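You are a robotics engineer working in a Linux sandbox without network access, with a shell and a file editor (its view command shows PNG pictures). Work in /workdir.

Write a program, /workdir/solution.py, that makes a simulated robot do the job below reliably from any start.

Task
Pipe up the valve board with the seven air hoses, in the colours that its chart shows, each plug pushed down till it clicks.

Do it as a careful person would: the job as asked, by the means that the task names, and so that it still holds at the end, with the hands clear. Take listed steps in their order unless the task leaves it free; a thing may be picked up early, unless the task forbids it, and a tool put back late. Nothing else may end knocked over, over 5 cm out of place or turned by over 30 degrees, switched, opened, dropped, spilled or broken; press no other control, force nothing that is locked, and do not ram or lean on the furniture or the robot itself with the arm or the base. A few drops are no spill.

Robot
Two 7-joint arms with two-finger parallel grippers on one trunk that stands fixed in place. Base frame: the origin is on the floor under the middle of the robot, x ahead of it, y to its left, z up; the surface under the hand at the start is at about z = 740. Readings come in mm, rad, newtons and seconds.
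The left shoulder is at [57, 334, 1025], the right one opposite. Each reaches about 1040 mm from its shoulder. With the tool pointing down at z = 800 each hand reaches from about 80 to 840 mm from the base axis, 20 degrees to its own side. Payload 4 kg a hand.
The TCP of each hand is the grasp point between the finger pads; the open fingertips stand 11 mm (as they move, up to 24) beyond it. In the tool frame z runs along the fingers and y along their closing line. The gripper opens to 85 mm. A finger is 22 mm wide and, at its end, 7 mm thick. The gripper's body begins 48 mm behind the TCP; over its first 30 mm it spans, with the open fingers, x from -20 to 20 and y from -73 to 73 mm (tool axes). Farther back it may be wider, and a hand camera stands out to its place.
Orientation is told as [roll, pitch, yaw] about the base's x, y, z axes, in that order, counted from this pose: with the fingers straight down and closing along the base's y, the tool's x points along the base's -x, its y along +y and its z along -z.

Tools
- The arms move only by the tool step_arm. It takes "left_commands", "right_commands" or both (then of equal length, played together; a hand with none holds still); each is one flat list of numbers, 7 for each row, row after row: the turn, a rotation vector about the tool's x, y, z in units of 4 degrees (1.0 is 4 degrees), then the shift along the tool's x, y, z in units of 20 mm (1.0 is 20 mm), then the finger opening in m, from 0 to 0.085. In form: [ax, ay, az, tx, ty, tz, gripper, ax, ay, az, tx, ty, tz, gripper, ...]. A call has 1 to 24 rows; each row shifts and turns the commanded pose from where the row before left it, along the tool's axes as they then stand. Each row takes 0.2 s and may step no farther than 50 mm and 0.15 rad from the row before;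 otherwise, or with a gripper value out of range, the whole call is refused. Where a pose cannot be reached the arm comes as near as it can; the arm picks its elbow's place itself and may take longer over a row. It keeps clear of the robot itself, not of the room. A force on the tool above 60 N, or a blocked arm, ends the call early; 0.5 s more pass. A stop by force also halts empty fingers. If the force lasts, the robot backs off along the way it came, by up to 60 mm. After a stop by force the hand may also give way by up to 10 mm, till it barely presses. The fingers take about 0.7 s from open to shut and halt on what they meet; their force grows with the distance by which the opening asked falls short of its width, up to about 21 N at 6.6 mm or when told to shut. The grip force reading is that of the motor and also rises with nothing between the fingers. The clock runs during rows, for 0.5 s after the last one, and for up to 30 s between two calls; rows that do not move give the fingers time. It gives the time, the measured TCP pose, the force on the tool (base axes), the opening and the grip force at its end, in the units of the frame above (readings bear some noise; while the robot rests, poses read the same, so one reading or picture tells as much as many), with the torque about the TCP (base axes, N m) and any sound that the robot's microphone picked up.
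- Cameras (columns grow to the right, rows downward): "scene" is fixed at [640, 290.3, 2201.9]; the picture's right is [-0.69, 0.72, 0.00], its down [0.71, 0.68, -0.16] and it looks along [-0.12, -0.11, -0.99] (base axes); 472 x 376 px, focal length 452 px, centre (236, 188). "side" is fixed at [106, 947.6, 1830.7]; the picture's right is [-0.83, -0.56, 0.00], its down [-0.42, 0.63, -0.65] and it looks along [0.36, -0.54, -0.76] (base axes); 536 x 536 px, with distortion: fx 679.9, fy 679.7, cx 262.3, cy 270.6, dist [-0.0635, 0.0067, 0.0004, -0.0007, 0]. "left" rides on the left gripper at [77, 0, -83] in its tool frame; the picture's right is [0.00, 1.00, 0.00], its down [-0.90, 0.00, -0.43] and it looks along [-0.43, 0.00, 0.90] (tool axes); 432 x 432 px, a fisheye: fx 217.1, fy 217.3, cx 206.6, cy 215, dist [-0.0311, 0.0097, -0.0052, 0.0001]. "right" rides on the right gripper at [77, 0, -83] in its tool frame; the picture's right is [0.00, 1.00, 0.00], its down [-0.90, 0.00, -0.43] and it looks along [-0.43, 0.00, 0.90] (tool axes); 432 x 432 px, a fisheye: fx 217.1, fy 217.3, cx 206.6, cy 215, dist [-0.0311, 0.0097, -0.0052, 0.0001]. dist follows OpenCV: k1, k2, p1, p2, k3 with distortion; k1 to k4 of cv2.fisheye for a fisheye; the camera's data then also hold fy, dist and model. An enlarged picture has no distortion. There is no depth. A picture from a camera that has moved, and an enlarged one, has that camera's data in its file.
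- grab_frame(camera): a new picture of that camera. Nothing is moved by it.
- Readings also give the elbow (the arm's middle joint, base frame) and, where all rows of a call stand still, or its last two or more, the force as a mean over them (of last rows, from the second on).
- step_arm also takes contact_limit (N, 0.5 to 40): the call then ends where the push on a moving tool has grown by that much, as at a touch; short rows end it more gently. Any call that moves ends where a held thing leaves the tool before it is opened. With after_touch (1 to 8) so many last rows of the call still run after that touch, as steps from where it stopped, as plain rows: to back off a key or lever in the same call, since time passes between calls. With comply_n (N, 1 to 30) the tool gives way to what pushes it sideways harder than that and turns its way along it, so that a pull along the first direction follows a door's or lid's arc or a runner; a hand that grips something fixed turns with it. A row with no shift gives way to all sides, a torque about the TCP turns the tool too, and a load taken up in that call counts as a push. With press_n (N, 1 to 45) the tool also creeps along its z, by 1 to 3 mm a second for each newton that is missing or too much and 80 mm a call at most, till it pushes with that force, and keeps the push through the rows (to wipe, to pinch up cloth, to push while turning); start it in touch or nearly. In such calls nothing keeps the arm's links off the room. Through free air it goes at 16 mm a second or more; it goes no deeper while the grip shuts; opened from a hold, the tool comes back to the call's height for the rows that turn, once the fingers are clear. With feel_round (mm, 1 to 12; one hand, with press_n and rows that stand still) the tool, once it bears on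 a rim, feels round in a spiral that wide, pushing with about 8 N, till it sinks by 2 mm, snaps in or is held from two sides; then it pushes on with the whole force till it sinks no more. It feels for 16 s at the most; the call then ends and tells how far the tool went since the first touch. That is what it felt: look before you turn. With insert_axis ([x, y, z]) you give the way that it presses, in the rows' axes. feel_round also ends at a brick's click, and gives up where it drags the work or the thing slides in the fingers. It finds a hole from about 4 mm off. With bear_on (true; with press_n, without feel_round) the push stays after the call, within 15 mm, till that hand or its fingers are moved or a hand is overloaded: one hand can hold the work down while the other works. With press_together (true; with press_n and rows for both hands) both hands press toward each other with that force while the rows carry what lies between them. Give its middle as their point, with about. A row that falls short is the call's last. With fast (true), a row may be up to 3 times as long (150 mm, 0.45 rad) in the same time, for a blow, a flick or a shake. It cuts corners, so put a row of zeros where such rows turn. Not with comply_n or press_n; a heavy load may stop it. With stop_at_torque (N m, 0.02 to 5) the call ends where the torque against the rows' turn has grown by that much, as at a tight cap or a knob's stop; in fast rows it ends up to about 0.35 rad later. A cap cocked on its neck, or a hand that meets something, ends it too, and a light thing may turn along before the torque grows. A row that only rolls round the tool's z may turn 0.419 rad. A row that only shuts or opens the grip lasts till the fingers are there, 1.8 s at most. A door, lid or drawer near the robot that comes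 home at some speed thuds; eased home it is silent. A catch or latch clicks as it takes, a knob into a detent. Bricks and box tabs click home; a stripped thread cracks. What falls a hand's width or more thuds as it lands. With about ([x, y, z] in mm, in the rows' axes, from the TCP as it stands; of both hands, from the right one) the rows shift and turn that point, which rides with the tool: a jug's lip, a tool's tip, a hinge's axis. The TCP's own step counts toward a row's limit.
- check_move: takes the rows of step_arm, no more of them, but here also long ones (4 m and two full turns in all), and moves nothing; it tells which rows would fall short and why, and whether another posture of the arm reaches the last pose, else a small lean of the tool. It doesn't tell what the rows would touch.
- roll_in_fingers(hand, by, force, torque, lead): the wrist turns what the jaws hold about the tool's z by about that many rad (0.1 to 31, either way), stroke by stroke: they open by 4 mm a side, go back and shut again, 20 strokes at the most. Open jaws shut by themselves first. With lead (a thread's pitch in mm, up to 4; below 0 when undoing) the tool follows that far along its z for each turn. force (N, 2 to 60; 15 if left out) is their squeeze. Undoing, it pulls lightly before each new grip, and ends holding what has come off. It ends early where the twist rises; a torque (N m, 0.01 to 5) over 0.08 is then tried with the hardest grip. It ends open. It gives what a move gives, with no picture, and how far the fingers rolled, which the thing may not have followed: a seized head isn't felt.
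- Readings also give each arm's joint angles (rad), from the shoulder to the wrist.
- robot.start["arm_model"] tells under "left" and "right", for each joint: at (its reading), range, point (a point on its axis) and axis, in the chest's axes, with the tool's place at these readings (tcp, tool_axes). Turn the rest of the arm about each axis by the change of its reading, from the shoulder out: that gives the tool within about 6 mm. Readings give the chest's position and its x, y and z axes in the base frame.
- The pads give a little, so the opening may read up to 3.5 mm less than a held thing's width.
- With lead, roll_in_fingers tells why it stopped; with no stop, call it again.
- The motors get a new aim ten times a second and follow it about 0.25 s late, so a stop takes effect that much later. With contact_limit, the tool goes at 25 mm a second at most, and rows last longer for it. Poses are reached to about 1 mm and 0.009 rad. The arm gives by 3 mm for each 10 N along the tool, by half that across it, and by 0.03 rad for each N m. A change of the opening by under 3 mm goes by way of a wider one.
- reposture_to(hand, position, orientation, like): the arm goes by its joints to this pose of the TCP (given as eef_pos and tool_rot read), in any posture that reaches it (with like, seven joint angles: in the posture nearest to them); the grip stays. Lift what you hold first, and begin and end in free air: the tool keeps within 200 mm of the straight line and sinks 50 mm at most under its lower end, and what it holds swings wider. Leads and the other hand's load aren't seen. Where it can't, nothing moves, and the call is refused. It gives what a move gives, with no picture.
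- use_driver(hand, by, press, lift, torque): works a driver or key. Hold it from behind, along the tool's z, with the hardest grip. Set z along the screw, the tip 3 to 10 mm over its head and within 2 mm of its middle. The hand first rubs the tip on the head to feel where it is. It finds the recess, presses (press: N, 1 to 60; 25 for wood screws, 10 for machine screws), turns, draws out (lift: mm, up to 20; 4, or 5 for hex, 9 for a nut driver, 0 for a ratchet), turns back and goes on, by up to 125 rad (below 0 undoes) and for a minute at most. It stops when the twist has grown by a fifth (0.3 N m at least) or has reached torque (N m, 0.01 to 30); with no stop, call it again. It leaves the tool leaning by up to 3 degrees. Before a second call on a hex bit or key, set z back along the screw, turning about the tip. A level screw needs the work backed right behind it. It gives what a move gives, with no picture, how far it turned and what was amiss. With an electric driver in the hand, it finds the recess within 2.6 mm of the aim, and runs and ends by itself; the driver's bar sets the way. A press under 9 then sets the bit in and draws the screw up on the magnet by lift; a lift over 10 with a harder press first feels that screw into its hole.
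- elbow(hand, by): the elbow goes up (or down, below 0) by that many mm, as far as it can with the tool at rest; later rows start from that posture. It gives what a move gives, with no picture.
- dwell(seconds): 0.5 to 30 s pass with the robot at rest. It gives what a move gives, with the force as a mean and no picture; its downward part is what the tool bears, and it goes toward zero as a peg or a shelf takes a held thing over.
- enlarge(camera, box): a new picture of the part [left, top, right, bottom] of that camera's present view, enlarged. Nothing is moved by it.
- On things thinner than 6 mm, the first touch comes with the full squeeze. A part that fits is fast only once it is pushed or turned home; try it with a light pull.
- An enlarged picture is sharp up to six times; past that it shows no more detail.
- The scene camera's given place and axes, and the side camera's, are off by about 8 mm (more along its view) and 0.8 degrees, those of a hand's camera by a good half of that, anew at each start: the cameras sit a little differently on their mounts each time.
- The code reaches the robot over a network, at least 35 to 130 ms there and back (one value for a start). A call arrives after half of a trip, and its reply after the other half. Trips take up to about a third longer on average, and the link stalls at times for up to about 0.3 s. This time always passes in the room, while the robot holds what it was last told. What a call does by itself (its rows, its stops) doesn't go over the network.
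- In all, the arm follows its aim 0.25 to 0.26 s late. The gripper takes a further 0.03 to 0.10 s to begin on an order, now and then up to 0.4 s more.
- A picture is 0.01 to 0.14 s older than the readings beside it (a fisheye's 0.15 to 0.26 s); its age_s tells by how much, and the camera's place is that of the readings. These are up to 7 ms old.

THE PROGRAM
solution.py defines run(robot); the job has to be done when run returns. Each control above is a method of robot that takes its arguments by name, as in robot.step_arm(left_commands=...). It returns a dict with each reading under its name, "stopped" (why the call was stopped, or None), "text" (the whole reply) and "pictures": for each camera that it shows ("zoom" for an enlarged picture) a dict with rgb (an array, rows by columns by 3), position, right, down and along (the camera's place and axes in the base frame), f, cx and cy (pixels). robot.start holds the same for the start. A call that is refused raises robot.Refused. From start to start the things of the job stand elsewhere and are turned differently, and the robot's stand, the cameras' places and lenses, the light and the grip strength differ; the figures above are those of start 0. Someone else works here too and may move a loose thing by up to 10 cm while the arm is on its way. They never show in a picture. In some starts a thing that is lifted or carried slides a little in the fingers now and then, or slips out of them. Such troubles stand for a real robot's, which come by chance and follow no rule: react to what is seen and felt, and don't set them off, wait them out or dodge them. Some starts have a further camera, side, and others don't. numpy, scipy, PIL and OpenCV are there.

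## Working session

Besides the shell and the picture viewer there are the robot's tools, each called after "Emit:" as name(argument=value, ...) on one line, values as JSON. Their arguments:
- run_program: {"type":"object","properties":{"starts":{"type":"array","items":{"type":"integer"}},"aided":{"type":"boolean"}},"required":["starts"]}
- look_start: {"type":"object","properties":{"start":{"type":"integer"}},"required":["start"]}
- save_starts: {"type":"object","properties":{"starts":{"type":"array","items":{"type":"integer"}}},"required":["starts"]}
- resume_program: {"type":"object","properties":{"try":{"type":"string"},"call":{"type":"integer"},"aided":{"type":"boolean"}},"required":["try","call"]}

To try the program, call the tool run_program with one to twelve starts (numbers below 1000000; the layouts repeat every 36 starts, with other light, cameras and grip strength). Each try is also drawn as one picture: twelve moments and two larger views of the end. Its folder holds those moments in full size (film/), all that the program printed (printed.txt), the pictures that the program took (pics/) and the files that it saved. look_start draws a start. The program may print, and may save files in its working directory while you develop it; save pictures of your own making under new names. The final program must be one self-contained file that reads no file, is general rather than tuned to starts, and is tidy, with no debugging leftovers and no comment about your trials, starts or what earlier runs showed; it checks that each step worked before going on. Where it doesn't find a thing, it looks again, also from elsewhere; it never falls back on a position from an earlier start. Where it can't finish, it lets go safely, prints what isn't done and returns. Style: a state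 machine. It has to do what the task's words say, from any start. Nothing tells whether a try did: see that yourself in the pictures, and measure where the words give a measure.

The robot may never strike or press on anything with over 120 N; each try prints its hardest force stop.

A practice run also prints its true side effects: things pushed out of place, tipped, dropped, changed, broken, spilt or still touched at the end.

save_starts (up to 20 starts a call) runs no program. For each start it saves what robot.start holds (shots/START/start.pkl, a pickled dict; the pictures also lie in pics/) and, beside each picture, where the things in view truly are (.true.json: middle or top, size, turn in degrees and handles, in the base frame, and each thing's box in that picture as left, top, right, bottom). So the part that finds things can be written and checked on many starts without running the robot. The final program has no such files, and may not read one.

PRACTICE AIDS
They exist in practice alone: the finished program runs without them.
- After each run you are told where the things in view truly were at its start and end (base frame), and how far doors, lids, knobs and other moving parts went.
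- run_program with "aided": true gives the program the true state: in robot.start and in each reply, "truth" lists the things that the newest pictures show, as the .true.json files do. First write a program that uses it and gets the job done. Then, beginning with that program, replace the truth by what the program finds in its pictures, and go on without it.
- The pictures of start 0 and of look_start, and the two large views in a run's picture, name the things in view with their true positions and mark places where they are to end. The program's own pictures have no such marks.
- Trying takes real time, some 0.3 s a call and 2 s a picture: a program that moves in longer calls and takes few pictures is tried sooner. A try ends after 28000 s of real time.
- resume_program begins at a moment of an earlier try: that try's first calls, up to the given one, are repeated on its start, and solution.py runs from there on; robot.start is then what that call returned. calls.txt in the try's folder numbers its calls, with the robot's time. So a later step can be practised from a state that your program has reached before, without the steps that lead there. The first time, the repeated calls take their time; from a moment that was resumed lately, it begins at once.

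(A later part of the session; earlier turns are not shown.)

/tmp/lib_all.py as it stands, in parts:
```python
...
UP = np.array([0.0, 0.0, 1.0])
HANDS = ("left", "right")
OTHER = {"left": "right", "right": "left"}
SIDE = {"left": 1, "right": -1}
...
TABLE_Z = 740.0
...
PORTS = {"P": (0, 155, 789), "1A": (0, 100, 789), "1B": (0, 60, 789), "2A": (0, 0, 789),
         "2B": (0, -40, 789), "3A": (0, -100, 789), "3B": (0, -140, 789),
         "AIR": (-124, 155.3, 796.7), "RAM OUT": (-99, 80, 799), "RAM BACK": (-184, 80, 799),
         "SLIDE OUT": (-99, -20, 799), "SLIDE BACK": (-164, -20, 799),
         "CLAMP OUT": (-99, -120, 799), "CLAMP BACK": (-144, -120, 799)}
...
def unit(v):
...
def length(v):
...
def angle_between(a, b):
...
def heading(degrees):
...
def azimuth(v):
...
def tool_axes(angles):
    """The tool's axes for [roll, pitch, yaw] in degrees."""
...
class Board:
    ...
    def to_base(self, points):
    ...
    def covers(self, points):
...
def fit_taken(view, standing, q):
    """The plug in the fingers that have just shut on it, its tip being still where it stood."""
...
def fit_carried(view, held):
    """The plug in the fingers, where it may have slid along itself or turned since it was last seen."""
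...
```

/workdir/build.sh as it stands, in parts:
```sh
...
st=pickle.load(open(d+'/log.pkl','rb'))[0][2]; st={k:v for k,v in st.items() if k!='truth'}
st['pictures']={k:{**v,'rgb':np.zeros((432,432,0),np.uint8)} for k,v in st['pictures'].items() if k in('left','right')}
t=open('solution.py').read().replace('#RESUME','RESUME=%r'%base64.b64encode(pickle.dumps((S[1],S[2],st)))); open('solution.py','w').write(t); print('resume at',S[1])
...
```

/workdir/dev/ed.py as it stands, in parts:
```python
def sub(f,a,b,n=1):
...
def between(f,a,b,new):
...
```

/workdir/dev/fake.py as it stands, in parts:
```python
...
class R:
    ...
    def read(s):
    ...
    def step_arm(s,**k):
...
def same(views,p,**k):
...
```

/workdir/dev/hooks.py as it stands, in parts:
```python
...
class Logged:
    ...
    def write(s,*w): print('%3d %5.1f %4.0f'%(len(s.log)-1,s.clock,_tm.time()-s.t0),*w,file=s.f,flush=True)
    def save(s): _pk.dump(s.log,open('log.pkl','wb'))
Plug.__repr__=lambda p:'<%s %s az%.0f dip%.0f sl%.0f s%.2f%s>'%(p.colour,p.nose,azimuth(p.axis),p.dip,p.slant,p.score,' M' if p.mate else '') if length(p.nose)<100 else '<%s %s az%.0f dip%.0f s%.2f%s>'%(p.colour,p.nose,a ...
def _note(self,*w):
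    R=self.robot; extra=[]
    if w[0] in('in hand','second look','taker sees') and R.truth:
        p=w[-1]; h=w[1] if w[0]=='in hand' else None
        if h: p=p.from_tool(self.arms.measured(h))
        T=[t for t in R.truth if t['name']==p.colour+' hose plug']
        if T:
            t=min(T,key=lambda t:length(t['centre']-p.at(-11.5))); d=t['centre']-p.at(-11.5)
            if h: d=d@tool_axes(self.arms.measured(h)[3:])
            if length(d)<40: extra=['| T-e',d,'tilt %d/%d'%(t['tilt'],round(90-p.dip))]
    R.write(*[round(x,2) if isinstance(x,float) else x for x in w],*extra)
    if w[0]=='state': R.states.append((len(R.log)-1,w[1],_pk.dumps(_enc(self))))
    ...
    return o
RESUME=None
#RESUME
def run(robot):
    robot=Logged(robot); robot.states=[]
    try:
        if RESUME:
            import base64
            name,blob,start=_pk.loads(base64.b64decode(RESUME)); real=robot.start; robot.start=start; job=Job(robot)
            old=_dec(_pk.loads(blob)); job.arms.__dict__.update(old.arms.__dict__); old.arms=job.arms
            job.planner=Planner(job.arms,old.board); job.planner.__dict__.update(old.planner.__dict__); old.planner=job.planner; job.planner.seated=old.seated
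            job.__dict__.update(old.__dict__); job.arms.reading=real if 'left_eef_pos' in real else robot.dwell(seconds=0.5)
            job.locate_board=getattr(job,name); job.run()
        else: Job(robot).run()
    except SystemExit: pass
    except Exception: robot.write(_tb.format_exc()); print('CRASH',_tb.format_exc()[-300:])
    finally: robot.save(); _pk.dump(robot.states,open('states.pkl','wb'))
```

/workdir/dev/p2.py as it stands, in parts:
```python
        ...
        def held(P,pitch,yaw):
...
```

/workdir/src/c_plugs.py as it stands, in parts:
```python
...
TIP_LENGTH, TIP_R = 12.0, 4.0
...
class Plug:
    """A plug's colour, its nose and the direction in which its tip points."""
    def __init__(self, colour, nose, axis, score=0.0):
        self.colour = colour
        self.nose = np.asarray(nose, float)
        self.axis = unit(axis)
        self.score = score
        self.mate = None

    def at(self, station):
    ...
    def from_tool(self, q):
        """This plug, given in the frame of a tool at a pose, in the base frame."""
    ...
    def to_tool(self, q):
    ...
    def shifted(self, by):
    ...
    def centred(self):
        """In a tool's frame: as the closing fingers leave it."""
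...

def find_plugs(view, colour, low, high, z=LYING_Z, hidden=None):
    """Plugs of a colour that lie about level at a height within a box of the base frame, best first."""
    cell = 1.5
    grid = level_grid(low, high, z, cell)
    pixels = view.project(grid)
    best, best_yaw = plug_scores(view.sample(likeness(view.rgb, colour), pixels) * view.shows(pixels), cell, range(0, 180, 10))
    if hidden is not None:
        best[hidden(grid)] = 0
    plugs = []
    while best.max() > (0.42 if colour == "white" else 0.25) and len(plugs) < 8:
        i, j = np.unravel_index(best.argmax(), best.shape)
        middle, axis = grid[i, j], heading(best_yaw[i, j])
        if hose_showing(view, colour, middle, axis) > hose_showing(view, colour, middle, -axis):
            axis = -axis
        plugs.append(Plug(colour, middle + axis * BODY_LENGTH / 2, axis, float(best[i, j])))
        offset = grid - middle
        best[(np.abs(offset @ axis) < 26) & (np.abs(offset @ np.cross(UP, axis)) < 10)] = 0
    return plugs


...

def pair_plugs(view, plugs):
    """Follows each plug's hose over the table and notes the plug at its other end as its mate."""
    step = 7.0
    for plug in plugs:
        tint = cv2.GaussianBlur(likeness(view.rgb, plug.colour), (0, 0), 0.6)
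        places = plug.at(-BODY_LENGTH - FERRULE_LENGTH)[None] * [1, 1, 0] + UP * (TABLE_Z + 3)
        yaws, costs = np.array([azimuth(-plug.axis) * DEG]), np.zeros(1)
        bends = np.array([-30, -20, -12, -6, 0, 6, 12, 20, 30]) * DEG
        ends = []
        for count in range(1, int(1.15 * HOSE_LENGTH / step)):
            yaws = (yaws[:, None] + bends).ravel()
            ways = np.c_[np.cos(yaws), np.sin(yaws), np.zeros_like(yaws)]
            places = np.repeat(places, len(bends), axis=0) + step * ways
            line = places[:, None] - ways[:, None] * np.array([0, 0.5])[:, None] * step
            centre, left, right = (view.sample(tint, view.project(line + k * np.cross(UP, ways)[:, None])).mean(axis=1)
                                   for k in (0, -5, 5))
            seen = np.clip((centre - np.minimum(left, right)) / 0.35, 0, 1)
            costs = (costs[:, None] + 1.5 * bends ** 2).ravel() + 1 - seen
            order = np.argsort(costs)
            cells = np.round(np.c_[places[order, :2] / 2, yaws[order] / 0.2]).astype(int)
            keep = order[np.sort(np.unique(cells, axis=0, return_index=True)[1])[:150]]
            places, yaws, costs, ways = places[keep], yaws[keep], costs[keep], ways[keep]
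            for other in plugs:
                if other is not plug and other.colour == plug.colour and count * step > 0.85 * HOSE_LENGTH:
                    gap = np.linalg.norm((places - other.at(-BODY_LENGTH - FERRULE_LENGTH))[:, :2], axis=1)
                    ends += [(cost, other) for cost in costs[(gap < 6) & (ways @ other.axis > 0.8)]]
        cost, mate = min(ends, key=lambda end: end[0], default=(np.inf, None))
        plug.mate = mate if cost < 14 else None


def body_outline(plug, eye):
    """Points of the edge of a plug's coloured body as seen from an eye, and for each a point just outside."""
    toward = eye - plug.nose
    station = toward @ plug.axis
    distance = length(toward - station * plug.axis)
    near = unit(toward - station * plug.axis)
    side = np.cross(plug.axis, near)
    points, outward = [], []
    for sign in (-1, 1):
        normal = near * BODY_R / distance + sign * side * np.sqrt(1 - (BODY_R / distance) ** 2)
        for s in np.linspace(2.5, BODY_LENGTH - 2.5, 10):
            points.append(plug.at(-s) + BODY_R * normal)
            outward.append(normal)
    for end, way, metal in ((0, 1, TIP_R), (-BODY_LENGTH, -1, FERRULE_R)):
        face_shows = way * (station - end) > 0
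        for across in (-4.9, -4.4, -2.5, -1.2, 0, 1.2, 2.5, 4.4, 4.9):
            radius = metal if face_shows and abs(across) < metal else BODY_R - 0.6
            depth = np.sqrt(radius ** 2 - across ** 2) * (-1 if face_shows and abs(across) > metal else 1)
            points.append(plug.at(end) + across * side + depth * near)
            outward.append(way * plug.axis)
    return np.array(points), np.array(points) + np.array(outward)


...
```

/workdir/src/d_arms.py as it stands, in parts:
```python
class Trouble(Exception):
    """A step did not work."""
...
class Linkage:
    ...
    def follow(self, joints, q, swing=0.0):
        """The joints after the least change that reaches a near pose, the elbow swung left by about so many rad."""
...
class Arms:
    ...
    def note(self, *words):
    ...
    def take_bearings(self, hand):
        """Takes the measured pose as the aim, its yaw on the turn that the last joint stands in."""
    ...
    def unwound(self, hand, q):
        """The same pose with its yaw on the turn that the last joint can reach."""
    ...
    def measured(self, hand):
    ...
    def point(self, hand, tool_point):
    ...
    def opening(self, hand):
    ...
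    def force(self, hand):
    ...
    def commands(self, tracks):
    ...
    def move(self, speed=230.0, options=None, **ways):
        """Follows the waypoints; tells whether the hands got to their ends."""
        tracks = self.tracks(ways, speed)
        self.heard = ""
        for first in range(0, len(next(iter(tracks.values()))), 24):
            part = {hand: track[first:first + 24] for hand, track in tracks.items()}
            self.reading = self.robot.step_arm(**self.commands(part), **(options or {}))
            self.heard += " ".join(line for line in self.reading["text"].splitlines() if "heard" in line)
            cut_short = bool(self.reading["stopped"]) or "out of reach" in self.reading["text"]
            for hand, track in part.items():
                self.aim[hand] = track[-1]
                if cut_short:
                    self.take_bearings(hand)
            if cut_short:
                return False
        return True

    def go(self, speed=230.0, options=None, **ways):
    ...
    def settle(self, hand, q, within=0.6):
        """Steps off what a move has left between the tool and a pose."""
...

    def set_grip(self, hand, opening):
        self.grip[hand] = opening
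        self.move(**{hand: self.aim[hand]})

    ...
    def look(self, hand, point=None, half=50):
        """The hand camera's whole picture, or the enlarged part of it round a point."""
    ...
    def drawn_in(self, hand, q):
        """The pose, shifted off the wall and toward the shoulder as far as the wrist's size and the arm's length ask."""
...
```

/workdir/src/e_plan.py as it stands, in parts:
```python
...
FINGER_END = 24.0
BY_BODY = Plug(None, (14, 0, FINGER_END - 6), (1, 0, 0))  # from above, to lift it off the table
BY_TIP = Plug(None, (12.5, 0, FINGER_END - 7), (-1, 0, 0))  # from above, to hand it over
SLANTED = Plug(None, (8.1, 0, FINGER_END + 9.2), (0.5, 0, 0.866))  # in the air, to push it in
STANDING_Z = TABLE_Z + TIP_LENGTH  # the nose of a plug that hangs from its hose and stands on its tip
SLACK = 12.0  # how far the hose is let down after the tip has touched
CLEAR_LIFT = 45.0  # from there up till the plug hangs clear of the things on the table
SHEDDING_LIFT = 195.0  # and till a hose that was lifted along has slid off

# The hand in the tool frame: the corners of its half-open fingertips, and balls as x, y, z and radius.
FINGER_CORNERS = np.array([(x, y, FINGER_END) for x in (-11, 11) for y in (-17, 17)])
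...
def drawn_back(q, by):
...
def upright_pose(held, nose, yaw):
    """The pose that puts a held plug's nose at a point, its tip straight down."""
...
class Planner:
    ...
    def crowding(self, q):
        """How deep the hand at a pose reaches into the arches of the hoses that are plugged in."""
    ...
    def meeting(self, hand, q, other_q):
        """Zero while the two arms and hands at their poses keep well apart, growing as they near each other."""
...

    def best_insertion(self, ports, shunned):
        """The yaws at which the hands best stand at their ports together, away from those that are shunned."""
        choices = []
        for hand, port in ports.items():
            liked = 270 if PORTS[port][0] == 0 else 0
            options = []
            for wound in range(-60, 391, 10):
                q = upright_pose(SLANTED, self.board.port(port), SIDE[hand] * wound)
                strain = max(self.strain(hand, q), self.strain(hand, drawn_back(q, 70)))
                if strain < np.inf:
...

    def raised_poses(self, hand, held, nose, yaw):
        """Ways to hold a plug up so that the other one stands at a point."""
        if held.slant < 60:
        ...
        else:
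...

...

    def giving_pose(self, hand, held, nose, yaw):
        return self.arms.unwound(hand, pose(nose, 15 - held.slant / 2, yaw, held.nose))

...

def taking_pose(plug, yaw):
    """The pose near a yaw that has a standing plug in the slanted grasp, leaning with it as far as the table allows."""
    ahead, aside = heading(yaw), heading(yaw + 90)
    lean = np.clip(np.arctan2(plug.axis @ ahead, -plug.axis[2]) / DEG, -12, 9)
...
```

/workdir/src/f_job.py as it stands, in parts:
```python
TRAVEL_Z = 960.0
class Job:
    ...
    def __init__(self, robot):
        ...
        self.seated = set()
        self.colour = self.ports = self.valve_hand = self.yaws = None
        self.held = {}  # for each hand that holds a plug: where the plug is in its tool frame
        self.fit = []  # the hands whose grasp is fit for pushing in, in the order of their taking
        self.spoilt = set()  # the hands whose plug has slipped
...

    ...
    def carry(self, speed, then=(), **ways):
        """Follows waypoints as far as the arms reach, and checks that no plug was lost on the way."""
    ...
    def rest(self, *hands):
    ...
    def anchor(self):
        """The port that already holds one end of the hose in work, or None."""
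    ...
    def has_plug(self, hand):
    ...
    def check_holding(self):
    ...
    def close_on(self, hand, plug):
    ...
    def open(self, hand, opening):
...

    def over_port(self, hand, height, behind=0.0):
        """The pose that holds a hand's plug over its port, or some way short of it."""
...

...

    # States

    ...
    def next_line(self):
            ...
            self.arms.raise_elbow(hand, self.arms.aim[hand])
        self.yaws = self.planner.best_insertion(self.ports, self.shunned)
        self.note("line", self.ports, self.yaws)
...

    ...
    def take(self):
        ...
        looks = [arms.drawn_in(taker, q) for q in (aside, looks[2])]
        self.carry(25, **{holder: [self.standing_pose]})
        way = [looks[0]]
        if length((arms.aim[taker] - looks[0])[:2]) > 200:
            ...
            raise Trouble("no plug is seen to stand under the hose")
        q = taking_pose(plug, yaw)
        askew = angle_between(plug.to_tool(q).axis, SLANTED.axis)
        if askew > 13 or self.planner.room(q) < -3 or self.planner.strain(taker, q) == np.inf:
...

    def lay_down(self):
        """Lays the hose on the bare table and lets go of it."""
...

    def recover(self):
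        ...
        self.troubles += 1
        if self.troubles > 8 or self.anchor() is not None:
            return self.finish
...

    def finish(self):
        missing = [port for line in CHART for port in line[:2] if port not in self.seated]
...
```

```bash
cd /workdir && cp -r src old/src_together && cat > /tmp/e.py <<'P'
from ed import *
sub('d_arms.py','''            self.reading = self.robot.step_arm(**self.commands(part), **(options or {}))
''','''            try:
                self.reading = self.robot.step_arm(**self.commands(part), **(options or {}))
            except self.robot.Refused as refusal:
                raise Trouble("a move was refused: %s" % refusal)
''')
sub('d_arms.py','''    def set_grip(''','''    def feel_down(self, hand, force, radius):
        """Presses the tool straight down and feels round for a hole."""
        down = -UP @ tool_axes(self.aim[hand][3:])
        self.move(options={"press_n": force, "feel_round": radius, "insert_axis": down.tolist()}, **{hand: self.aim[hand]})
        self.take_bearings(hand)

    def set_grip(''')
sub('e_plan.py','SLACK = 12.0','SLACK = 10.0')
sub('e_plan.py','''BY_TIP = Plug(None, (12.5, 0, FINGER_END - 7), (-1, 0, 0))  # from above, to hand it over
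''','')
sub('e_plan.py','''has slid off
''','''has slid off
CROSSING_Z = 970.0  # a plug's nose on its way over the hoses that are plugged in
''')
between('e_plan.py','    def best_insertion(','    def raised_poses','''    def best_insertion(self, hand, port, liked, shunned):
        """The yaw at which a hand best stands at a port: near one that is liked, away from those that are shunned."""
        options = []
        for turned in range(-100, 101, 10):
            q = self.arms.unwound(hand, upright_pose(SLANTED, self.board.port(port), liked + turned))
            above = shifted(q, (CROSSING_Z - PORTS[port][2]) * UP)
            strain = max(self.strain(hand, q), self.strain(hand, drawn_back(q, 70)), self.strain(hand, above))
            room = min(self.room(q), self.room(drawn_back(q, 70)))
            options.append((0.5 * strain + turned ** 2 / 80 + 10 * max(6 - room, 0) + self.crowding(q)
                            + sum(40 for yaw in shunned if abs(yaw - q[5]) < 25), q[5]))
        cost, yaw = min(options)
        if cost == np.inf:
            raise Trouble("the %s hand does not reach %s" % (hand, port))
        return yaw

    def best_escort(self, hand, port, yaw):
        """While a hand plugs in at a yaw: the way from its plug to the other one, and the yaw of the hand that holds that up."""
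        other, options = OTHER[hand], []
        noses = [self.board.port(port), np.r_[self.board.port(port)[:2], CROSSING_Z]]
        for (back, up), turned in itertools.product(((100, 225), (150, 190), (190, 150)), range(10, 71, 10)):
            way = up * UP - back * heading(SIDE[hand] * turned)
            cost = 0.1 * abs(back - 150) + 0.5 * abs(turned - 40) + 2 * max(angle_between(way * [1, 1, 0], heading(yaw)) - 70, 0)
            for nose in noses:
                q = self.arms.unwound(other, upright_pose(SLANTED, nose + way, SIDE[hand] * turned))
                cost += self.strain(other, q) + self.meeting(other, q, upright_pose(SLANTED, nose, yaw))
            options.append((cost, way, q[5]))
        return min(options, key=lambda option: option[0])[1:]

''')
between('e_plan.py','''
    def giving_pose''','''

def taking_pose''','')
sub('c_plugs.py','''        self.mate = None
''','')
between('c_plugs.py','def pair_plugs','def body_outline','')

sub('f_job.py','''        self.colour = self.ports = self.valve_hand = self.yaws = None
''','''        self.colour = self.ports = self.valve_hand = self.yaws = self.escort = None
''')
sub('f_job.py','''        self.fit = []  #''','''        self.first_seen = {}  # and where its camera saw it right after the taking
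        self.fit = []  #''')
between('f_job.py','    def over_port(','    # States','''    def nose(self, hand):
        return self.held[hand].from_tool(self.arms.measured(hand)).nose

    def upright(self, hand, nose):
        return upright_pose(self.held[hand], nose, self.yaws[hand])

    def has_slid(self, hand):
        """Looks whether a plug has moved in the fingers since its taking, and notes where it is now."""
        before = self.first_seen[hand]
        now = fit_carried(self.arms.look(hand, self.arms.point(hand, before.middle)), before)
        slid = length(now.at(TIP_LENGTH) - before.at(TIP_LENGTH)) > 2.2 or now.score < before.score - 0.12
        if slid:
            self.held[hand] = now.centred()
        self.note("in hand", hand, "SLID" if slid else "", round(now.score - before.score, 2), self.held[hand])
        return slid

''')
between('f_job.py','''        self.yaws = self.planner.best_insertion(self.ports''','''    def find_plug''','''        self.plan_valve()
        return self.decide

    def plan_valve(self):
        hand, port = self.valve_hand, self.ports[self.valve_hand]
        yaw = self.planner.best_insertion(hand, port, -SIDE[hand] * 90, self.shunned.get(port, ()))
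        self.escort, other_yaw = self.planner.best_escort(hand, port, yaw)
        self.yaws = {hand: yaw, OTHER[hand]: other_yaw}
        self.note("line", port, hand, round(yaw), round(other_yaw), self.escort)

    def decide(self):
        """Chooses the next step from what the hands hold and what is plugged in."""
        if self.seated >= set(self.ports.values()):
            return self.next_line
        if self.anchor() is not None:
            return self.bring_to_cylinder if self.fit else self.finish
        if not self.held:
            return self.find_plug
        if self.spoilt == set(self.held):
            return self.lay_down
        if len(self.held) == 1:
            return self.hang
        return self.bring_to_valve if self.fit == [OTHER[self.valve_hand], self.valve_hand] else self.let_hang

''')
sub('f_job.py','''        self.carry(25, **{holder: [self.standing_pose]})
''','''        self.carry(30, **{holder: [self.standing_pose]})
        self.carry(6, **{holder: [shifted(self.standing_pose, (SLACK + 8) * UP), self.standing_pose]})
''')
between('f_job.py','''        q = taking_pose(plug, yaw)
        askew''','''    def lay_down''','''        self.hand, self.plug = taker, plug
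        return self.grip_standing

    def grip_standing(self):
        """Shuts the fingers on the standing plug, and once more where it then does not sit well in them."""
        arms, hand, plug = self.arms, self.hand, self.plug
        height = plug.at(TIP_LENGTH)[2] - TABLE_Z
        if abs(height) < 2.5:
            plug = plug.shifted(-height * UP)
        arms.grip[hand] = 28.0
        for attempt in range(3):
            q = taking_pose(plug, self.taking_yaw)
            askew = angle_between(plug.to_tool(q).axis, SLANTED.axis)
            if askew > 12 or self.planner.room(q) < -3 or self.planner.strain(hand, q) == np.inf:
                raise Trouble("the plug does not stand well for taking")
            if attempt == 0:
                arms.go(150, **{hand: shifted(drawn_back(q, 45), -10 * heading(q[5]))})
            arms.go(60, **{hand: q})
            arms.settle(hand, q)
            self.close_on(hand, plug)
            seen = fit_taken(arms.look(hand, plug.middle), plug, arms.measured(hand))
            self.held[hand], self.first_seen[hand] = seen.centred(), seen
            self.note("in hand", hand, "taken", seen)
            if seen.score > 0.62 and length(self.held[hand].middle - SLANTED.middle) < 3.5 and abs(seen.slant - SLANTED.slant) < 9:
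                self.fit.append(hand)
                self.missed.pop()
                self.carry(50, **{hand: [shifted(arms.aim[hand], 30 * UP)]})
                return self.decide
            if seen.score > 0.62:
                plug = self.held[hand].from_tool(arms.measured(hand))
            self.open(hand, 28)
        raise Trouble("the plug does not come to sit well in the fingers")

    def escorted(self, nose):
        """The poses that bring the valve plug to a point while the other hand holds the hose up and away."""
        return {hand: self.upright(hand, nose + (hand != self.valve_hand) * self.escort) for hand in HANDS}

    def bring_to_valve(self):
        self.hand = self.valve_hand
        port = self.board.port(self.ports[self.hand])
        stops = [self.escorted(np.r_[place[:2], CROSSING_Z]) for place in (self.nose(self.hand), port)]
        self.carry(160, **{hand: [stop[hand] for stop in stops] for hand in HANDS})
        self.carry(100, **{hand: [q] for hand, q in self.escorted(port + 20 * UP).items()})
        self.fit = [hand for hand in self.fit if not self.has_slid(hand)]
        if len(self.fit) < 2:
            raise Trouble("a plug has slid in the fingers")
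        return self.insert

    def bring_to_cylinder(self):
        (hand,) = self.fit
        self.hand, name = hand, self.ports[OTHER[self.valve_hand]]
        port = self.board.port(name)
        self.yaws[hand] = self.planner.best_insertion(hand, name, azimuth(self.anchor() - port), self.shunned.get(name, ()))
        self.note("cylinder", name, round(self.yaws[hand]), round(azimuth(self.anchor() - port)))
        self.carry(140, then=[self.upright(hand, port)], **{hand: [self.upright(hand, port + 150 * UP)]})
        self.carry(80, **{hand: [self.upright(hand, port + 20 * UP)]})
        self.has_slid(hand)
        return self.insert

    def insert(self):
        """Sets the plug's tip into its port, by feel where it meets the rim, and pushes it down till it clicks."""
        arms, hand = self.arms, self.hand
        name = self.ports[self.valve_hand if self.anchor() is None else OTHER[self.valve_hand]]
        port = self.board.port(name)
        for attempt in range(3):
            if attempt:
                side = port + 18 * heading(self.yaws[hand] + (180, 90)[attempt - 1])
                arms.go(40, **{hand: shifted(arms.aim[hand], (port + 25 * UP - self.nose(hand)) * UP)})
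                self.has_slid(hand)
                arms.go(40, **{hand: [self.upright(hand, place + height * UP)
                                      for place, height in ((side, 25), (side, 14), (1.5 * port - 0.5 * side, 14), (port, 15))]})
            arms.settle(hand, self.upright(hand, port + 16 * UP), within=0.5)
            arms.move(options={"contact_limit": 3}, **{hand: self.upright(hand, port + 4 * UP)})
            self.note("entered", name, self.nose(hand) - port, arms.force(hand), bool(arms.reading["stopped"]))
            if self.nose(hand)[2] > port[2] + 8:
                arms.feel_down(hand, 6, 6)
                self.note("felt", name, self.nose(hand) - port)
            self.check_holding()
            off = self.nose(hand) - port
            if "snap" not in arms.heard and off[2] < 8.5 and length(off[:2]) < 6:
                inward = unit((arms.shoulder[hand] - port) * [1, 1, 0])
                arms.move(options={"contact_limit": 24}, **{hand: shifted(arms.measured(hand), 4 * inward - (off[2] + 15) * UP)})
                self.note("pushed", name, self.nose(hand) - port, arms.heard, arms.force(hand))
            if "snap" in arms.heard:
                self.seated.add(name)
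                return self.release
        self.shunned.setdefault(name, []).append(self.yaws[hand])
        raise Trouble("the plug did not click into " + name)

    def release(self):
        arms, hand = self.arms, self.hand
        arms.go(**{hand: arms.measured(hand)})
        self.note("peek")
        self.open(hand, 24)
        back = shifted(drawn_back(arms.aim[hand], 70), -15 * heading(arms.aim[hand][5]))
        way = [drawn_back(arms.aim[hand], 35), back, np.r_[back[:2], TRAVEL_Z, back[3:]]]
        arms.go(50, options={"contact_limit": 4}, **{hand: [arms.drawn_in(hand, q) for q in way]})
        self.rest(hand)
        self.note("peek")
        return self.decide

''')
between('f_job.py','''        if self.troubles > 8''','''    def finish''','''        if self.troubles > 8:
            return self.finish
        self.spoilt |= {hand for hand in self.held if not self.has_plug(hand)}
        self.fit = [hand for hand in self.fit if hand not in self.spoilt]
        for hand in list(self.spoilt):
            if arms.opening(hand) < 0.7 or arms.opening(hand) > 15:
                self.open(hand, 30)
        for hand in set(HANDS) - set(self.held):
            if arms.aim[hand][2] < 900:
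                self.follow(100, **{hand: [arms.drawn_in(hand, drawn_back(arms.aim[hand], 70))]})
        low = [hand for hand in self.held if self.board.covers(arms.aim[hand][:3]) and arms.aim[hand][2] < 950]
        if low:
            rise = (990 - min(arms.aim[hand][2] for hand in low)) * UP
            self.carry(100, **{hand: [shifted(arms.aim[hand], rise)] for hand in self.held})
        if self.anchor() is None:
            self.plan_valve()
        return self.decide

''')
t=open('/workdir/dev/hooks.py').read()
t=t.replace("""    R=self.robot; extra=[]
""","""    R=self.robot; extra=[]
    if w[0]=='peek':
        p=R._r.start['pictures'].get('scene') or SCENE
        if p:
            d=(self.board.to_base([-70,0,820])-p['position'])@np.column_stack([p[k] for k in('right','down','along')]); u,v=(np.array([p['cx'],p['cy']])+p['f']*d[:2]/d[2]).astype(int).tolist()
            R.enlarge(camera='scene',box=[u-80,v-80,u+80,v+80])
        return
""").replace("' M' if p.mate else ''","''").replace("RESUME=None","RESUME=SCENE=None").replace("name,blob,start=_pk.loads(base64.b64decode(RESUME));","name,blob,start=_pk.loads(base64.b64decode(RESUME)); globals()['SCENE']=start['pictures'].get('scene');").replace("p=R._r.start['pictures'].get('scene') or SCENE","p=SCENE or R._r.start['pictures'].get('scene')")
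open('/workdir/dev/hooks.py','w').write(t)
t=open('/workdir/build.sh').read().replace("if k in('left','right')","if k in('left','right','scene')"); open('/workdir/build.sh','w').write(t)
P
PYTHONPATH=dev python3 /tmp/e.py && ./build.sh && cat dev/fake.py dev/all.sh
```

```text
1569 solution.py
# kinematic dry run of the whole job with made-up perception: reports reach/joint/wall/gap problems
from lib import *
import sys
Plug.__repr__=lambda p:'<%s az%.0f>'%(p.nose.round(),azimuth(p.axis))
B=pickle.load(open('/workdir/dev/boards.pkl','rb'))
class R:
    Refused=KeyError
    def __init__(s,st):
        s.start=shot(st); s.k={h:Linkage(s.start,h) for h in HANDS}; s.j={h:np.array(s.start[h+'_joint angles']) for h in HANDS}
        s.q={h:np.r_[s.start[h+'_eef_pos'],np.degrees(s.start[h+'_tool_rot'])] for h in HANDS}; s.t=0; s.bad={}; s.at={}; s.tag=''
    def read(s):
        r={'stopped':None,'text':'heard: snap','pictures':{}}
        for h in HANDS: r.update({h+'_eef_pos':s.q[h][:3],h+'_tool_rot':np.radians(s.q[h][3:]),h+'_joint angles':s.j[h],h+'_opening':12.8,h+'_wrist_force':np.zeros(3)})
        return r
    def flag(s,what,v):
        if v>s.bad.get((s.tag,what),0): s.at[(s.tag,what)]=[s.q[h].round() for h in HANDS]+[s.k[h].placed(s.j[h])[0][3].round() for h in HANDS]
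        s.bad[(s.tag,what)]=max(s.bad.get((s.tag,what),0),round(v))
    def step_arm(s,**k):
        rows={h:np.reshape(k[h+'_commands'],(-1,7)) for h in HANDS if h+'_commands' in k}
        for i in range(len(next(iter(rows.values())))):
            for h,r in rows.items():
                A=tool_axes(s.q[h][3:]); p=s.q[h][:3]+A@r[i,3:6]*20; A=A@turn(r[i,:3]*4*DEG)
                assert length(r[i,3:6])*20<=50 and length(r[i,:3])*4*DEG<=.15,(s.tag,r[i])
                s.q[h]=np.r_[p,Rotation.from_matrix(A*[-1,1,-1]).as_euler('xyz',degrees=True)]; s.j[h]=s.k[h].follow(s.j[h],s.q[h])
                P=s.k[h].placed(s.j[h])[0]; L=s.k[h].limits; over=np.maximum(L[:,0]-s.j[h],s.j[h]-L[:,1])
                if over.max()>0: s.flag(h[0]+'j%d'%(over.argmax()+1),over.max()/DEG)
                if length(P[7]-p)>3: s.flag(h[0]+'reach',length(P[7]-p))
                if P[3,1]<s.job.board.origin[1]+WALL_Y+85: s.flag('wall',s.job.board.origin[1]+WALL_Y+85-P[3,1])
                if s.job.planner.room(s.q[h])<0 and not s.tag.endswith(('insert','release')): s.flag(h[0]+'room',-s.job.planner.room(s.q[h]))
            g=hands_gap(*s.q.values())
            if g<15: s.flag('hands',15-g)
            a,b=[np.vstack([np.linspace(P[1],P[3],8),np.linspace(P[3],P[5],8),np.linspace(P[5],P[5]+.6*(P[7]-P[5]),5)]) for P in (s.k[h].placed(s.j[h])[0] for h in HANDS)]
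            g=np.linalg.norm(a[:,None]-b,axis=2).min()
            if g<135: s.flag("arms",135-g)
            J=s.job
            if len(J.held)==2:
                e=[J.held[h].from_tool(s.q[h]).at(-60) for h in HANDS]
                if length(e[0]-e[1])>318: s.flag('taut',length(e[0]-e[1]))
            if len(J.held)==1 and J.arms.grip[OTHER[next(iter(J.held))]]>0 and s.tag.endswith('take'):
                h=next(iter(J.held)); d=dangling(J.held[h],s.q[h]); line=d.nose+UP*np.arange(40,300,10)[:,None]
                g=(np.linalg.norm(line[:,None]-hand_balls(s.q[OTHER[h]])[2:],axis=2)-HAND_BALLS[2:,3]).min()
                if g<0: s.flag('hose',-g)
            s.t+=.2
        s.t+=.6; return s.read()
    def reposture_to(s,hand,position,orientation,like):
        s.q[hand]=np.r_[position,np.degrees(orientation)]; s.j[hand]=np.array(like); s.t+=1.5; s.nrep=getattr(s,'nrep',0)+1
        for _ in range(5): s.j[hand]=s.k[hand].follow(s.j[hand],s.q[hand])
        return s.read()
    def dwell(s,**k): return s.read()
    grab_frame=dwell
class V: position=np.array([0,0,1000.])
def same(views,p,**k):
    p=p[0] if isinstance(p,list) else p
    return Plug(p.colour,p.nose,p.axis,1.0)
import lib
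lib.fit_plug=lib.best_fit=lib.find_hanging=same
def true_plugs(st):
    H={}
    for f in glob.glob('/workdir/shots/%d/pics/*.true.json'%st):
        T=json.load(open(f)); T=T if isinstance(T,list) else T.get('things',T)
        for t in T:
            if 'hose plug' in t['name']:
                a=heading(t['yaw']+90); a*=-np.sign(a[1]*(t['centre'][1]-B[st][1])); H[tuple(t['centre'])]=Plug(t['name'].split()[0],t['centre']+11.5*a,a,1)
    P=list(H.values()); b=Board(*B[st]); rg=np.random.default_rng(st)
    for c,side,n in (('blue',1,2),('blue',-1,1),('white',1,1),('white',-1,2),('red',1,1)):
        Q=[p for p in P if p.colour==c and side*(p.nose[1]-B[st][1])>0]; P=[p for p in P if p not in Q]
        Q=[p for i,p in enumerate(Q) if all(length(p.nose-o.nose)>5 for o in Q[:i])]
        while len(Q)<2*n:
            x=rg.uniform(-260,30); Q+=[Plug(c,b.to_base([x+d,side*250,746.5]),heading(-side*90+rg.uniform(-12,12)),1) for d in (0,40)]
        P+=Q
    return P
def dry(st,verbose=False):
    r=R(st); j=r.job=Job(r); P=true_plugs(st); j.arms.look=lambda *a,**k:V; j.clutter=lambda *a:0
    def survey(h):
        j.rest(h); j.planner.chart_edge={1:130,-1:130}
        return V,[p for p in P if p.colour==j.colour and SIDE[h]*(p.nose[1]-B[st][1])>0]
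    j.survey=survey; j.calibrate=j.next_line; lib.find_board=lambda v:(Board(*B[st]),1)
    def note(*w):
        if w[0]=='state':
            r.tag=(j.ports[j.valve_hand] if j.ports else '')+' '+w[1]
            if w[1]=='pick':
                near=sorted([p for p in P if p.colour==j.colour],key=lambda p:length(p.nose-j.plug.nose))[:2]
                if len(near)>1 and length(near[1].nose-j.plug.nose)>60: near=near[:1]
                for p in near: P.remove(p)
        elif w[0]=='TROUBLE' or verbose and w[0] in verbose: print('  ',r.tag,*w)
    j.note=note; t=time.time(); j.run(); print(st,np.round(B[st][:2]),'t%.0f cpu%.0f rep%d'%(r.t,time.time()-t,getattr(r,'nrep',0)),'; '.join('%s %s %d'%(*k,v) for k,v in r.bad.items())[:700])
    if 'at' in verbose:
        for k,v in r.at.items():
            if r.bad[k]>20: print('    ',k,r.bad[k],*v)
if __name__=='__main__':
    np.set_printoptions(precision=0)
    for st in sys.argv[1].split(','): dry(int(st),sys.argv[2:])
cd /workdir/dev; (python3 fake.py $(seq -s, 0 17) $@ > /tmp/f1 & python3 fake.py $(seq -s, 18 35) $@ > /tmp/f2; wait); cat /tmp/f1 /tmp/f2 | grep -v "^All" | grep -v "rep[0-9]* $" | cut -c1-260
```

```bash
cd /workdir && python3 - <<'P'
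t=open('dev/fake.py').read()
t=t.replace("lib.fit_plug=lib.best_fit=lib.find_hanging=same","lib.fit_plug=lib.best_fit=lib.find_hanging=same\nlib.fit_taken=lambda v,p,q:same(0,p.to_tool(q)); lib.fit_carried=lambda v,p:p")
open('dev/fake.py','w').write(t)
P
cd dev; python3 fake.py 2,13 line cylinder; time bash all.sh
```

```text
    next_line line 2A left 290 -310 [ -96. -115.  190.]
   2A bring_to_cylinder cylinder RAM OUT 1 -39
   2A next_line line 2B right -290 310 [-96. 115. 190.]
   2B bring_to_cylinder cylinder RAM BACK 297 -33
   2B next_line line 1B left 280 -300 [ -95. -165.  150.]
   1B bring_to_cylinder cylinder SLIDE BACK 6 26
   1B next_line line 3A right -290 310 [-96. 115. 190.]
   3A bring_to_cylinder cylinder CLAMP OUT 11 11
   3A next_line line 1A left 280 -300 [ -95. -165.  150.]
   1A bring_to_cylinder cylinder SLIDE OUT -290 50
   1A next_line line 3B right -280 310 [-122.  146.  150.]
   3B bring_to_cylinder cylinder CLAMP BACK -8 -8
   3B next_line line P left 280 -300 [ -95. -165.  150.]
   P bring_to_cylinder cylinder AIR 20 0
All seven hoses are plugged in.
2 [700.  64.] t855 cpu10 rep18 2A bring_to_cylinder rj6 39; 2A bring_to_cylinder rreach 1157; 2A bring_to_cylinder rj4 186; 2A bring_to_cylinder wall 201; 2A bring_to_cylinder rj7 750; 2A bring_to_cylinder rj1 2748; 2A bring_to_cylinder rj2 638; 2A insert rj1 2446; 2A release rj1 2484; 1B grip_standing rroom 2; 1B bring_to_cylinder rj6 29; 1B bring_to_cylinder rj4 99; 1B bring_to_cylinder rreach 301; 1B insert rj4 100; 1B release rj4 104; 3A bring_to_cylinder lj6 28; 3A bring_to_cylinder lreach 409; 3A bring_to_cylinder lj4 87; 3A bring_to_cylinder hands 49; 3A bring_to_cylinder arms 35; 1A grip_standing rroom 2; 3B bring_to_cylinder lj6 37; 3B bring_to_cylinder lreach 125; 3B bring_to_cylinder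 lj4 25; 3B bring_to_cylinde
    next_line line 2A left 270 -300 [ -75. -130.  190.]
   2A bring_to_cylinder cylinder RAM OUT -9 -39
   2A next_line line 2B right -280 310 [-64.  77. 225.]
   2B bring_to_cylinder cylinder RAM BACK 277 -33
   2B next_line line 1B left 270 20 [-141.  -51.  190.]
   1B bring_to_cylinder cylinder SLIDE BACK 6 26
   1B next_line line 3A right -270 300 [-75. 130. 190.]
   3A bring_to_cylinder cylinder CLAMP OUT 11 11
   3A next_line line 1A left 270 20 [-141.  -51.  190.]
   1A bring_to_cylinder cylinder SLIDE OUT -290 50
   1A next_line line 3B right -270 300 [-75. 130. 190.]
   3B bring_to_cylinder cylinder CLAMP BACK -8 -8
   3B next_line line P left 270 20 [-179.  -65.  150.]
   P bring_to_cylinder cylinder AIR 10 0
All seven hoses are plugged in.
13 [648.  64.] t916 cpu10 rep19 2A bring_to_cylinder rj6 871; 2A bring_to_cylinder rreach 1161; 2A bring_to_cylinder rj4 1262; 2A bring_to_cylinder rj3 4746; 2A bring_to_cylinder wall 158; 2A bring_to_cylinder rj2 1061; 2A bring_to_cylinder hands 56; 2A insert rj3 4266; 2A release rj3 11775; 2A release rreach 1372; 2A release rj7 5678; 2A release hands 41; 2A release wall 272; 2A release arms 114; 3A bring_to_cylinder lj6 20; 3A bring_to_cylinder lreach 166; 3A bring_to_cylinder lj4 48; 3A bring_to_cylinder hands 44; 3A bring_to_cylinder arms 40; 1A bring_to_cylinder rj6 56; 1A bring_to_cylinder rreach 247; 1A bring_to_cylinder rj4 51; 3B bring_to_cylinder lj6 30; 3B bring_to_cylinder lreach 65; 3B bring_to_cylinder hands 
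0 [696. 112.] t1190 cpu12 rep25 2A bring_to_cylinder rj6 137; 2A bring_to_cylinder rreach 1291; 2A bring_to_cylinder rj4 2866; 2A bring_to_cylinder wall 317; 2A bring_to_cylinder rj7 1102; 2A insert rj4 2792; 2A release rj4 3826; 2A release rreach 1083; 2A rel
1 [752. 112.] t1903 cpu16 rep33 2A bring_to_cylinder rreach 1565; 2A bring_to_cylinder rj4 7261; 2A bring_to_cylinder rj6 11825; 2A bring_to_cylinder wall 328; 2A bring_to_cylinder rj7 12665; 2A bring_to_cylinder rj5 1539; 2A bring_to_cylinder rj1 8898; 2A bri
2 [700.  64.] t855 cpu10 rep18 2A bring_to_cylinder rj6 39; 2A bring_to_cylinder rreach 1157; 2A bring_to_cylinder rj4 186; 2A bring_to_cylinder wall 201; 2A bring_to_cylinder rj7 750; 2A bring_to_cylinder rj1 2748; 2A bring_to_cylinder rj2 638; 2A insert rj1 
3 [656. -88.] t754 cpu9 rep13 2A bring_to_cylinder rj6 27; 2A bring_to_cylinder rreach 72; 2A bring_to_cylinder rj4 34; 2A bring_to_cylinder hands 17; 2A bring_to_cylinder arms 13; 2B bring_to_cylinder lj6 37; 2B bring_to_cylinder lreach 82; 2B bring_to_cylind
4 [604. -40.] t748 cpu9 rep12 2A bring_to_cylinder rj6 18; 2A bring_to_cylinder hands 8; 2A bring_to_cylinder arms 4; 2B bring_to_cylinder lj6 13; 1B bring_to_cylinder rj6 8; P bring_to_cylinder rj6 35; P bring_to_cylinder rreach 128; P bring_to_cylinder rj4 9
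5 [604.  12.] t770 cpu9 rep14 2A bring_to_cylinder rj6 30; 2A bring_to_cylinder rreach 118; 2A bring_to_cylinder hands 12; 2A bring_to_cylinder arms 8; 2B bring_to_cylinder lj6 4; 1B bring_to_cylinder rj6 24; 3A bring_to_cylinder lj6 137; 3A bring_to_cylinder 
6 [700.  60.] t1229 cpu13 rep19 2A bring_to_cylinder rj6 194; 2A bring_to_cylinder rreach 1414; 2A bring_to_cylinder rj4 7230; 2A bring_to_cylinder wall 133; 2A bring_to_cylinder rj7 2240; 2A bring_to_cylinder arms 18; 2A insert rj4 5551; 2A release rj4 5552; 
7 [596.  56.] t774 cpu9 rep19 2A bring_to_cylinder rj6 843; 2A bring_to_cylinder rreach 1237; 2A bring_to_cylinder rj4 654; 2A bring_to_cylinder hands 69; 2A bring_to_cylinder arms 27; 2A insert rj6 675; 2A release rj6 686; 3A bring_to_cylinder lj6 28; 3A brin
8 [596. -32.] t721 cpu8 rep3 2A bring_to_cylinder rj6 16; 2A bring_to_cylinder hands 8; 2A bring_to_cylinder arms 4; 2B bring_to_cylinder lj6 8; 1B bring_to_cylinder rj6 6
9 [608.  64.] t788 cpu9 rep18 2A bring_to_cylinder rj6 76; 2A bring_to_cylinder rreach 614; 2A bring_to_cylinder rj4 99; 2A bring_to_cylinder rj7 283; 2A bring_to_cylinder hands 37; 2A bring_to_cylinder rj3 310; 2A insert rj3 310; 2A release rj3 660; 2A releas
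10 [652. -36.] t798 cpu9 rep15 2A bring_to_cylinder rj6 40; 2A bring_to_cylinder rreach 169; 2A bring_to_cylinder rj4 72; 2A bring_to_cylinder hands 19; 2A bring_to_cylinder arms 14; 2A insert rj4 73; 2A release rj4 93; 2B bring_to_cylinder lj6 17; 1B bring_to
11 [700.  56.] t901 cpu10 rep21 2A bring_to_cylinder rj6 546; 2A bring_to_cylinder rreach 1645; 2A bring_to_cylinder rj4 8978; 2A bring_to_cylinder wall 234; 2A bring_to_cylinder rj7 5091; 2A bring_to_cylinder rj3 732; 2A bring_to_cylinder rj1 4342; 2A bring_t
12 [652. -84.] t896 cpu10 rep20 2A bring_to_cylinder rj6 40; 2A bring_to_cylinder rreach 75; 2A bring_to_cylinder hands 21; 2A bring_to_cylinder arms 17; 2B bring_to_cylinder lj6 24; 2B bring_to_cylinder lreach 60; 2B bring_to_cylinder lj4 33; 2B bring_to_cyli
13 [648.  64.] t916 cpu10 rep19 2A bring_to_cylinder rj6 871; 2A bring_to_cylinder rreach 1161; 2A bring_to_cylinder rj4 1262; 2A bring_to_cylinder rj3 4746; 2A bring_to_cylinder wall 158; 2A bring_to_cylinder rj2 1061; 2A bring_to_cylinder hands 56; 2A insert
14 [656.  68.] t893 cpu10 rep23 2A bring_to_cylinder rj6 26; 2A bring_to_cylinder rreach 1084; 2A bring_to_cylinder rj4 1425; 2A bring_to_cylinder rj3 151; 2A bring_to_cylinder rj7 861; 2A bring_to_cylinder wall 70; 2A bring_to_cylinder rj5 5192; 2A bring_to_c
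15 [700.  12.] t920 cpu10 rep27 2A bring_to_cylinder rj6 788; 2A bring_to_cylinder rreach 1139; 2A bring_to_cylinder rj4 834; 2A bring_to_cylinder rj7 1; 2A bring_to_cylinder wall 85; 2A bring_to_cylinder rj1 965; 2A bring_to_cylinder hands 0; 2A insert rj1 80
16 [644. -88.] t955 cpu10 rep18 2A bring_to_cylinder rj6 30; 2A bring_to_cylinder rreach 3; 2A bring_to_cylinder rj4 82; 2A bring_to_cylinder hands 11; 2A bring_to_cylinder arms 6; 2A insert rj4 82; 2A release rj4 94; 1B bring_to_cylinder rj6 10; 3A bring_to_c
17 [700.  64.] t897 cpu10 rep14 2A bring_to_cylinder rj4 6182; 2A bring_to_cylinder rreach 1601; 2A bring_to_cylinder rj6 293; 2A bring_to_cylinder wall 249; 2A bring_to_cylinder rj1 3057; 2A bring_to_cylinder rj3 2695; 2A insert rj4 6183; 2A release rj4 6197;
18 [700.  68.] t1022 cpu11 rep27 2A bring_to_cylinder rj6 6121; 2A bring_to_cylinder rreach 1648; 2A bring_to_cylinder rj4 3575; 2A bring_to_cylinder wall 293; 2A bring_to_cylinder rj7 13343; 2A bring_to_cylinder rj1 4041; 2A bring_to_cylinder hands 66; 2A bri
19 [604.  12.] t754 cpu8 rep14 2A bring_to_cylinder rj6 26; 2A bring_to_cylinder rreach 148; 2A bring_to_cylinder rj4 74; 2A bring_to_cylinder hands 12; 2A bring_to_cylinder arms 8; 2A insert rj4 74; 2A release rj4 99; 2B bring_to_cylinder lj6 3; 1B bring_to_c
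20 [604.  64.] t761 cpu9 rep16 2A bring_to_cylinder rj6 44; 2A bring_to_cylinder rreach 511; 2A bring_to_cylinder rj4 132; 2A bring_to_cylinder hands 6; 3A bring_to_cylinder lj6 28; 3A bring_to_cylinder lreach 142; 3A bring_to_cylinder lj4 96; 3A bring_to_cyli
21 [656. -84.] t751 cpu8 rep12 2A bring_to_cylinder rj6 26; 2A bring_to_cylinder rreach 113; 2A bring_to_cylinder rj4 52; 2A bring_to_cylinder hands 21; 2A bring_to_cylinder arms 17; 2B bring_to_cylinder lj6 32; 2B bring_to_cylinder lreach 98; 1B bring_to_cyli
22 [600.  68.] t758 cpu9 rep16 2A bring_to_cylinder rj6 51; 2A bring_to_cylinder rreach 274; 2A bring_to_cylinder rj4 72; 2A bring_to_cylinder hands 6; 2A insert rj4 73; 2A release rj4 97; 3A bring_to_cylinder lj6 27; 3A bring_to_cylinder lreach 92; 3A bring_t
23 [596. -44.] t728 cpu9 rep6 2A bring_to_cylinder rj6 12; 2A bring_to_cylinder hands 8; 2A bring_to_cylinder arms 4; 2B bring_to_cylinder lj6 10; 1B bring_to_cylinder rj6 5
24 [600. -44.] t729 cpu9 rep6 2A bring_to_cylinder rj6 14; 2A bring_to_cylinder hands 8; 2A bring_to_cylinder arms 4; 2B bring_to_cylinder lj6 12; 1B bring_to_cylinder rj6 6
25 [604. -92.] t744 cpu9 rep14 2A bring_to_cylinder rj6 6; 2A bring_to_cylinder hands 8; 2A bring_to_cylinder arms 4; P grip_standing rroom 2; P bring_to_cylinder rj6 27; P bring_to_cylinder rreach 98; P bring_to_cylinder rj4 34; P bring_to_cylinder hands 90; 
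26 [704.  56.] t1360 cpu13 rep26 2A bring_to_cylinder rj6 573; 2A bring_to_cylinder rreach 1446; 2A bring_to_cylinder rj5 3004; 2A bring_to_cylinder wall 270; 2A bring_to_cylinder rj7 2431; 2A bring_to_cylinder rj4 2121; 2A bring_to_cylinder rj1 2416; 2A bring
27 [608. -36.] t726 cpu8 rep6 2A bring_to_cylinder rj6 42; 2A bring_to_cylinder rreach 50; 2A bring_to_cylinder hands 19; 2A bring_to_cylinder arms 14; 2B bring_to_cylinder lj6 13; 1B bring_to_cylinder rj6 9
28 [652.  16.] t802 cpu9 rep21 2A bring_to_cylinder rj6 23; 2A bring_to_cylinder rreach 1115; 2A bring_to_cylinder rj4 1125; 2A bring_to_cylinder rj3 181; 2A bring_to_cylinder hands 11; 2A insert rj4 1018; 2A release rj4 1025; 1B bring_to_cylinder rj6 32; 1B b
29 [700.  12.] t1007 cpu10 rep28 2A bring_to_cylinder rj6 21; 2A bring_to_cylinder rreach 1338; 2A bring_to_cylinder rj4 470; 2A bring_to_cylinder rj3 4447; 2A bring_to_cylinder hands 69; 2A bring_to_cylinder wall 227; 2A bring_to_cylinder arms 87; 2A bring_to
30 [704.  60.] t780 cpu9 rep15 2A bring_to_cylinder rj6 26; 2A bring_to_cylinder rreach 456; 2A bring_to_cylinder rj4 98; 2A insert rj4 63; 2A release rj4 77; 1B grip_standing rroom 2; 1B bring_to_cylinder rj6 30; 1B bring_to_cylinder rj4 44; 1B bring_to_cylin
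31 [604. -44.] t745 cpu9 rep10 2A bring_to_cylinder rj6 16; 2A bring_to_cylinder hands 8; 2A bring_to_cylinder arms 4; 2B bring_to_cylinder lj6 13; 1B bring_to_cylinder rj6 7; P bring_to_cylinder rj6 25; P bring_to_cylinder rreach 93; P bring_to_cylinder rj4 9
32 [596.   8.] t762 cpu9 rep19 2A bring_to_cylinder rj6 31; 2A bring_to_cylinder rreach 42; 2A bring_to_cylinder hands 8; 2A bring_to_cylinder rj4 68; 2A bring_to_cylinder arms 4; 2A insert rj4 69; 2A release rj4 100; 2B bring_to_cylinder lj6 2; 1B bring_to_cy
33 [604. -44.] t746 cpu10 rep9 2A bring_to_cylinder rj6 16; 2A bring_to_cylinder hands 8; 2A bring_to_cylinder arms 4; 2B bring_to_cylinder lj6 13; 1B bring_to_cylinder rj6 7; P bring_to_cylinder rj6 26; P bring_to_cylinder rreach 128; P bring_to_cylinder rj4 
34 [604.  16.] t745 cpu9 rep11 2A bring_to_cylinder rj6 29; 2A bring_to_cylinder rreach 140; 2A bring_to_cylinder rj4 68; 2A bring_to_cylinder hands 19; 2A bring_to_cylinder arms 15; 2A insert rj4 69; 2A release rj4 97; 2A release hands 7; 2A release arms 5; 2
35 [652.  16.] t1039 cpu11 rep23 2A bring_to_cylinder rj6 195; 2A bring_to_cylinder rreach 912; 2A bring_to_cylinder rj4 90; 2A bring_to_cylinder arms 26; 2A bring_to_cylinder hands 13; 2A insert rj6 173; 2A release rj6 173; 2A release rreach 812; 2A release r
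real	3m4.297s
user	5m48.859s
sys	0m0.381s
```

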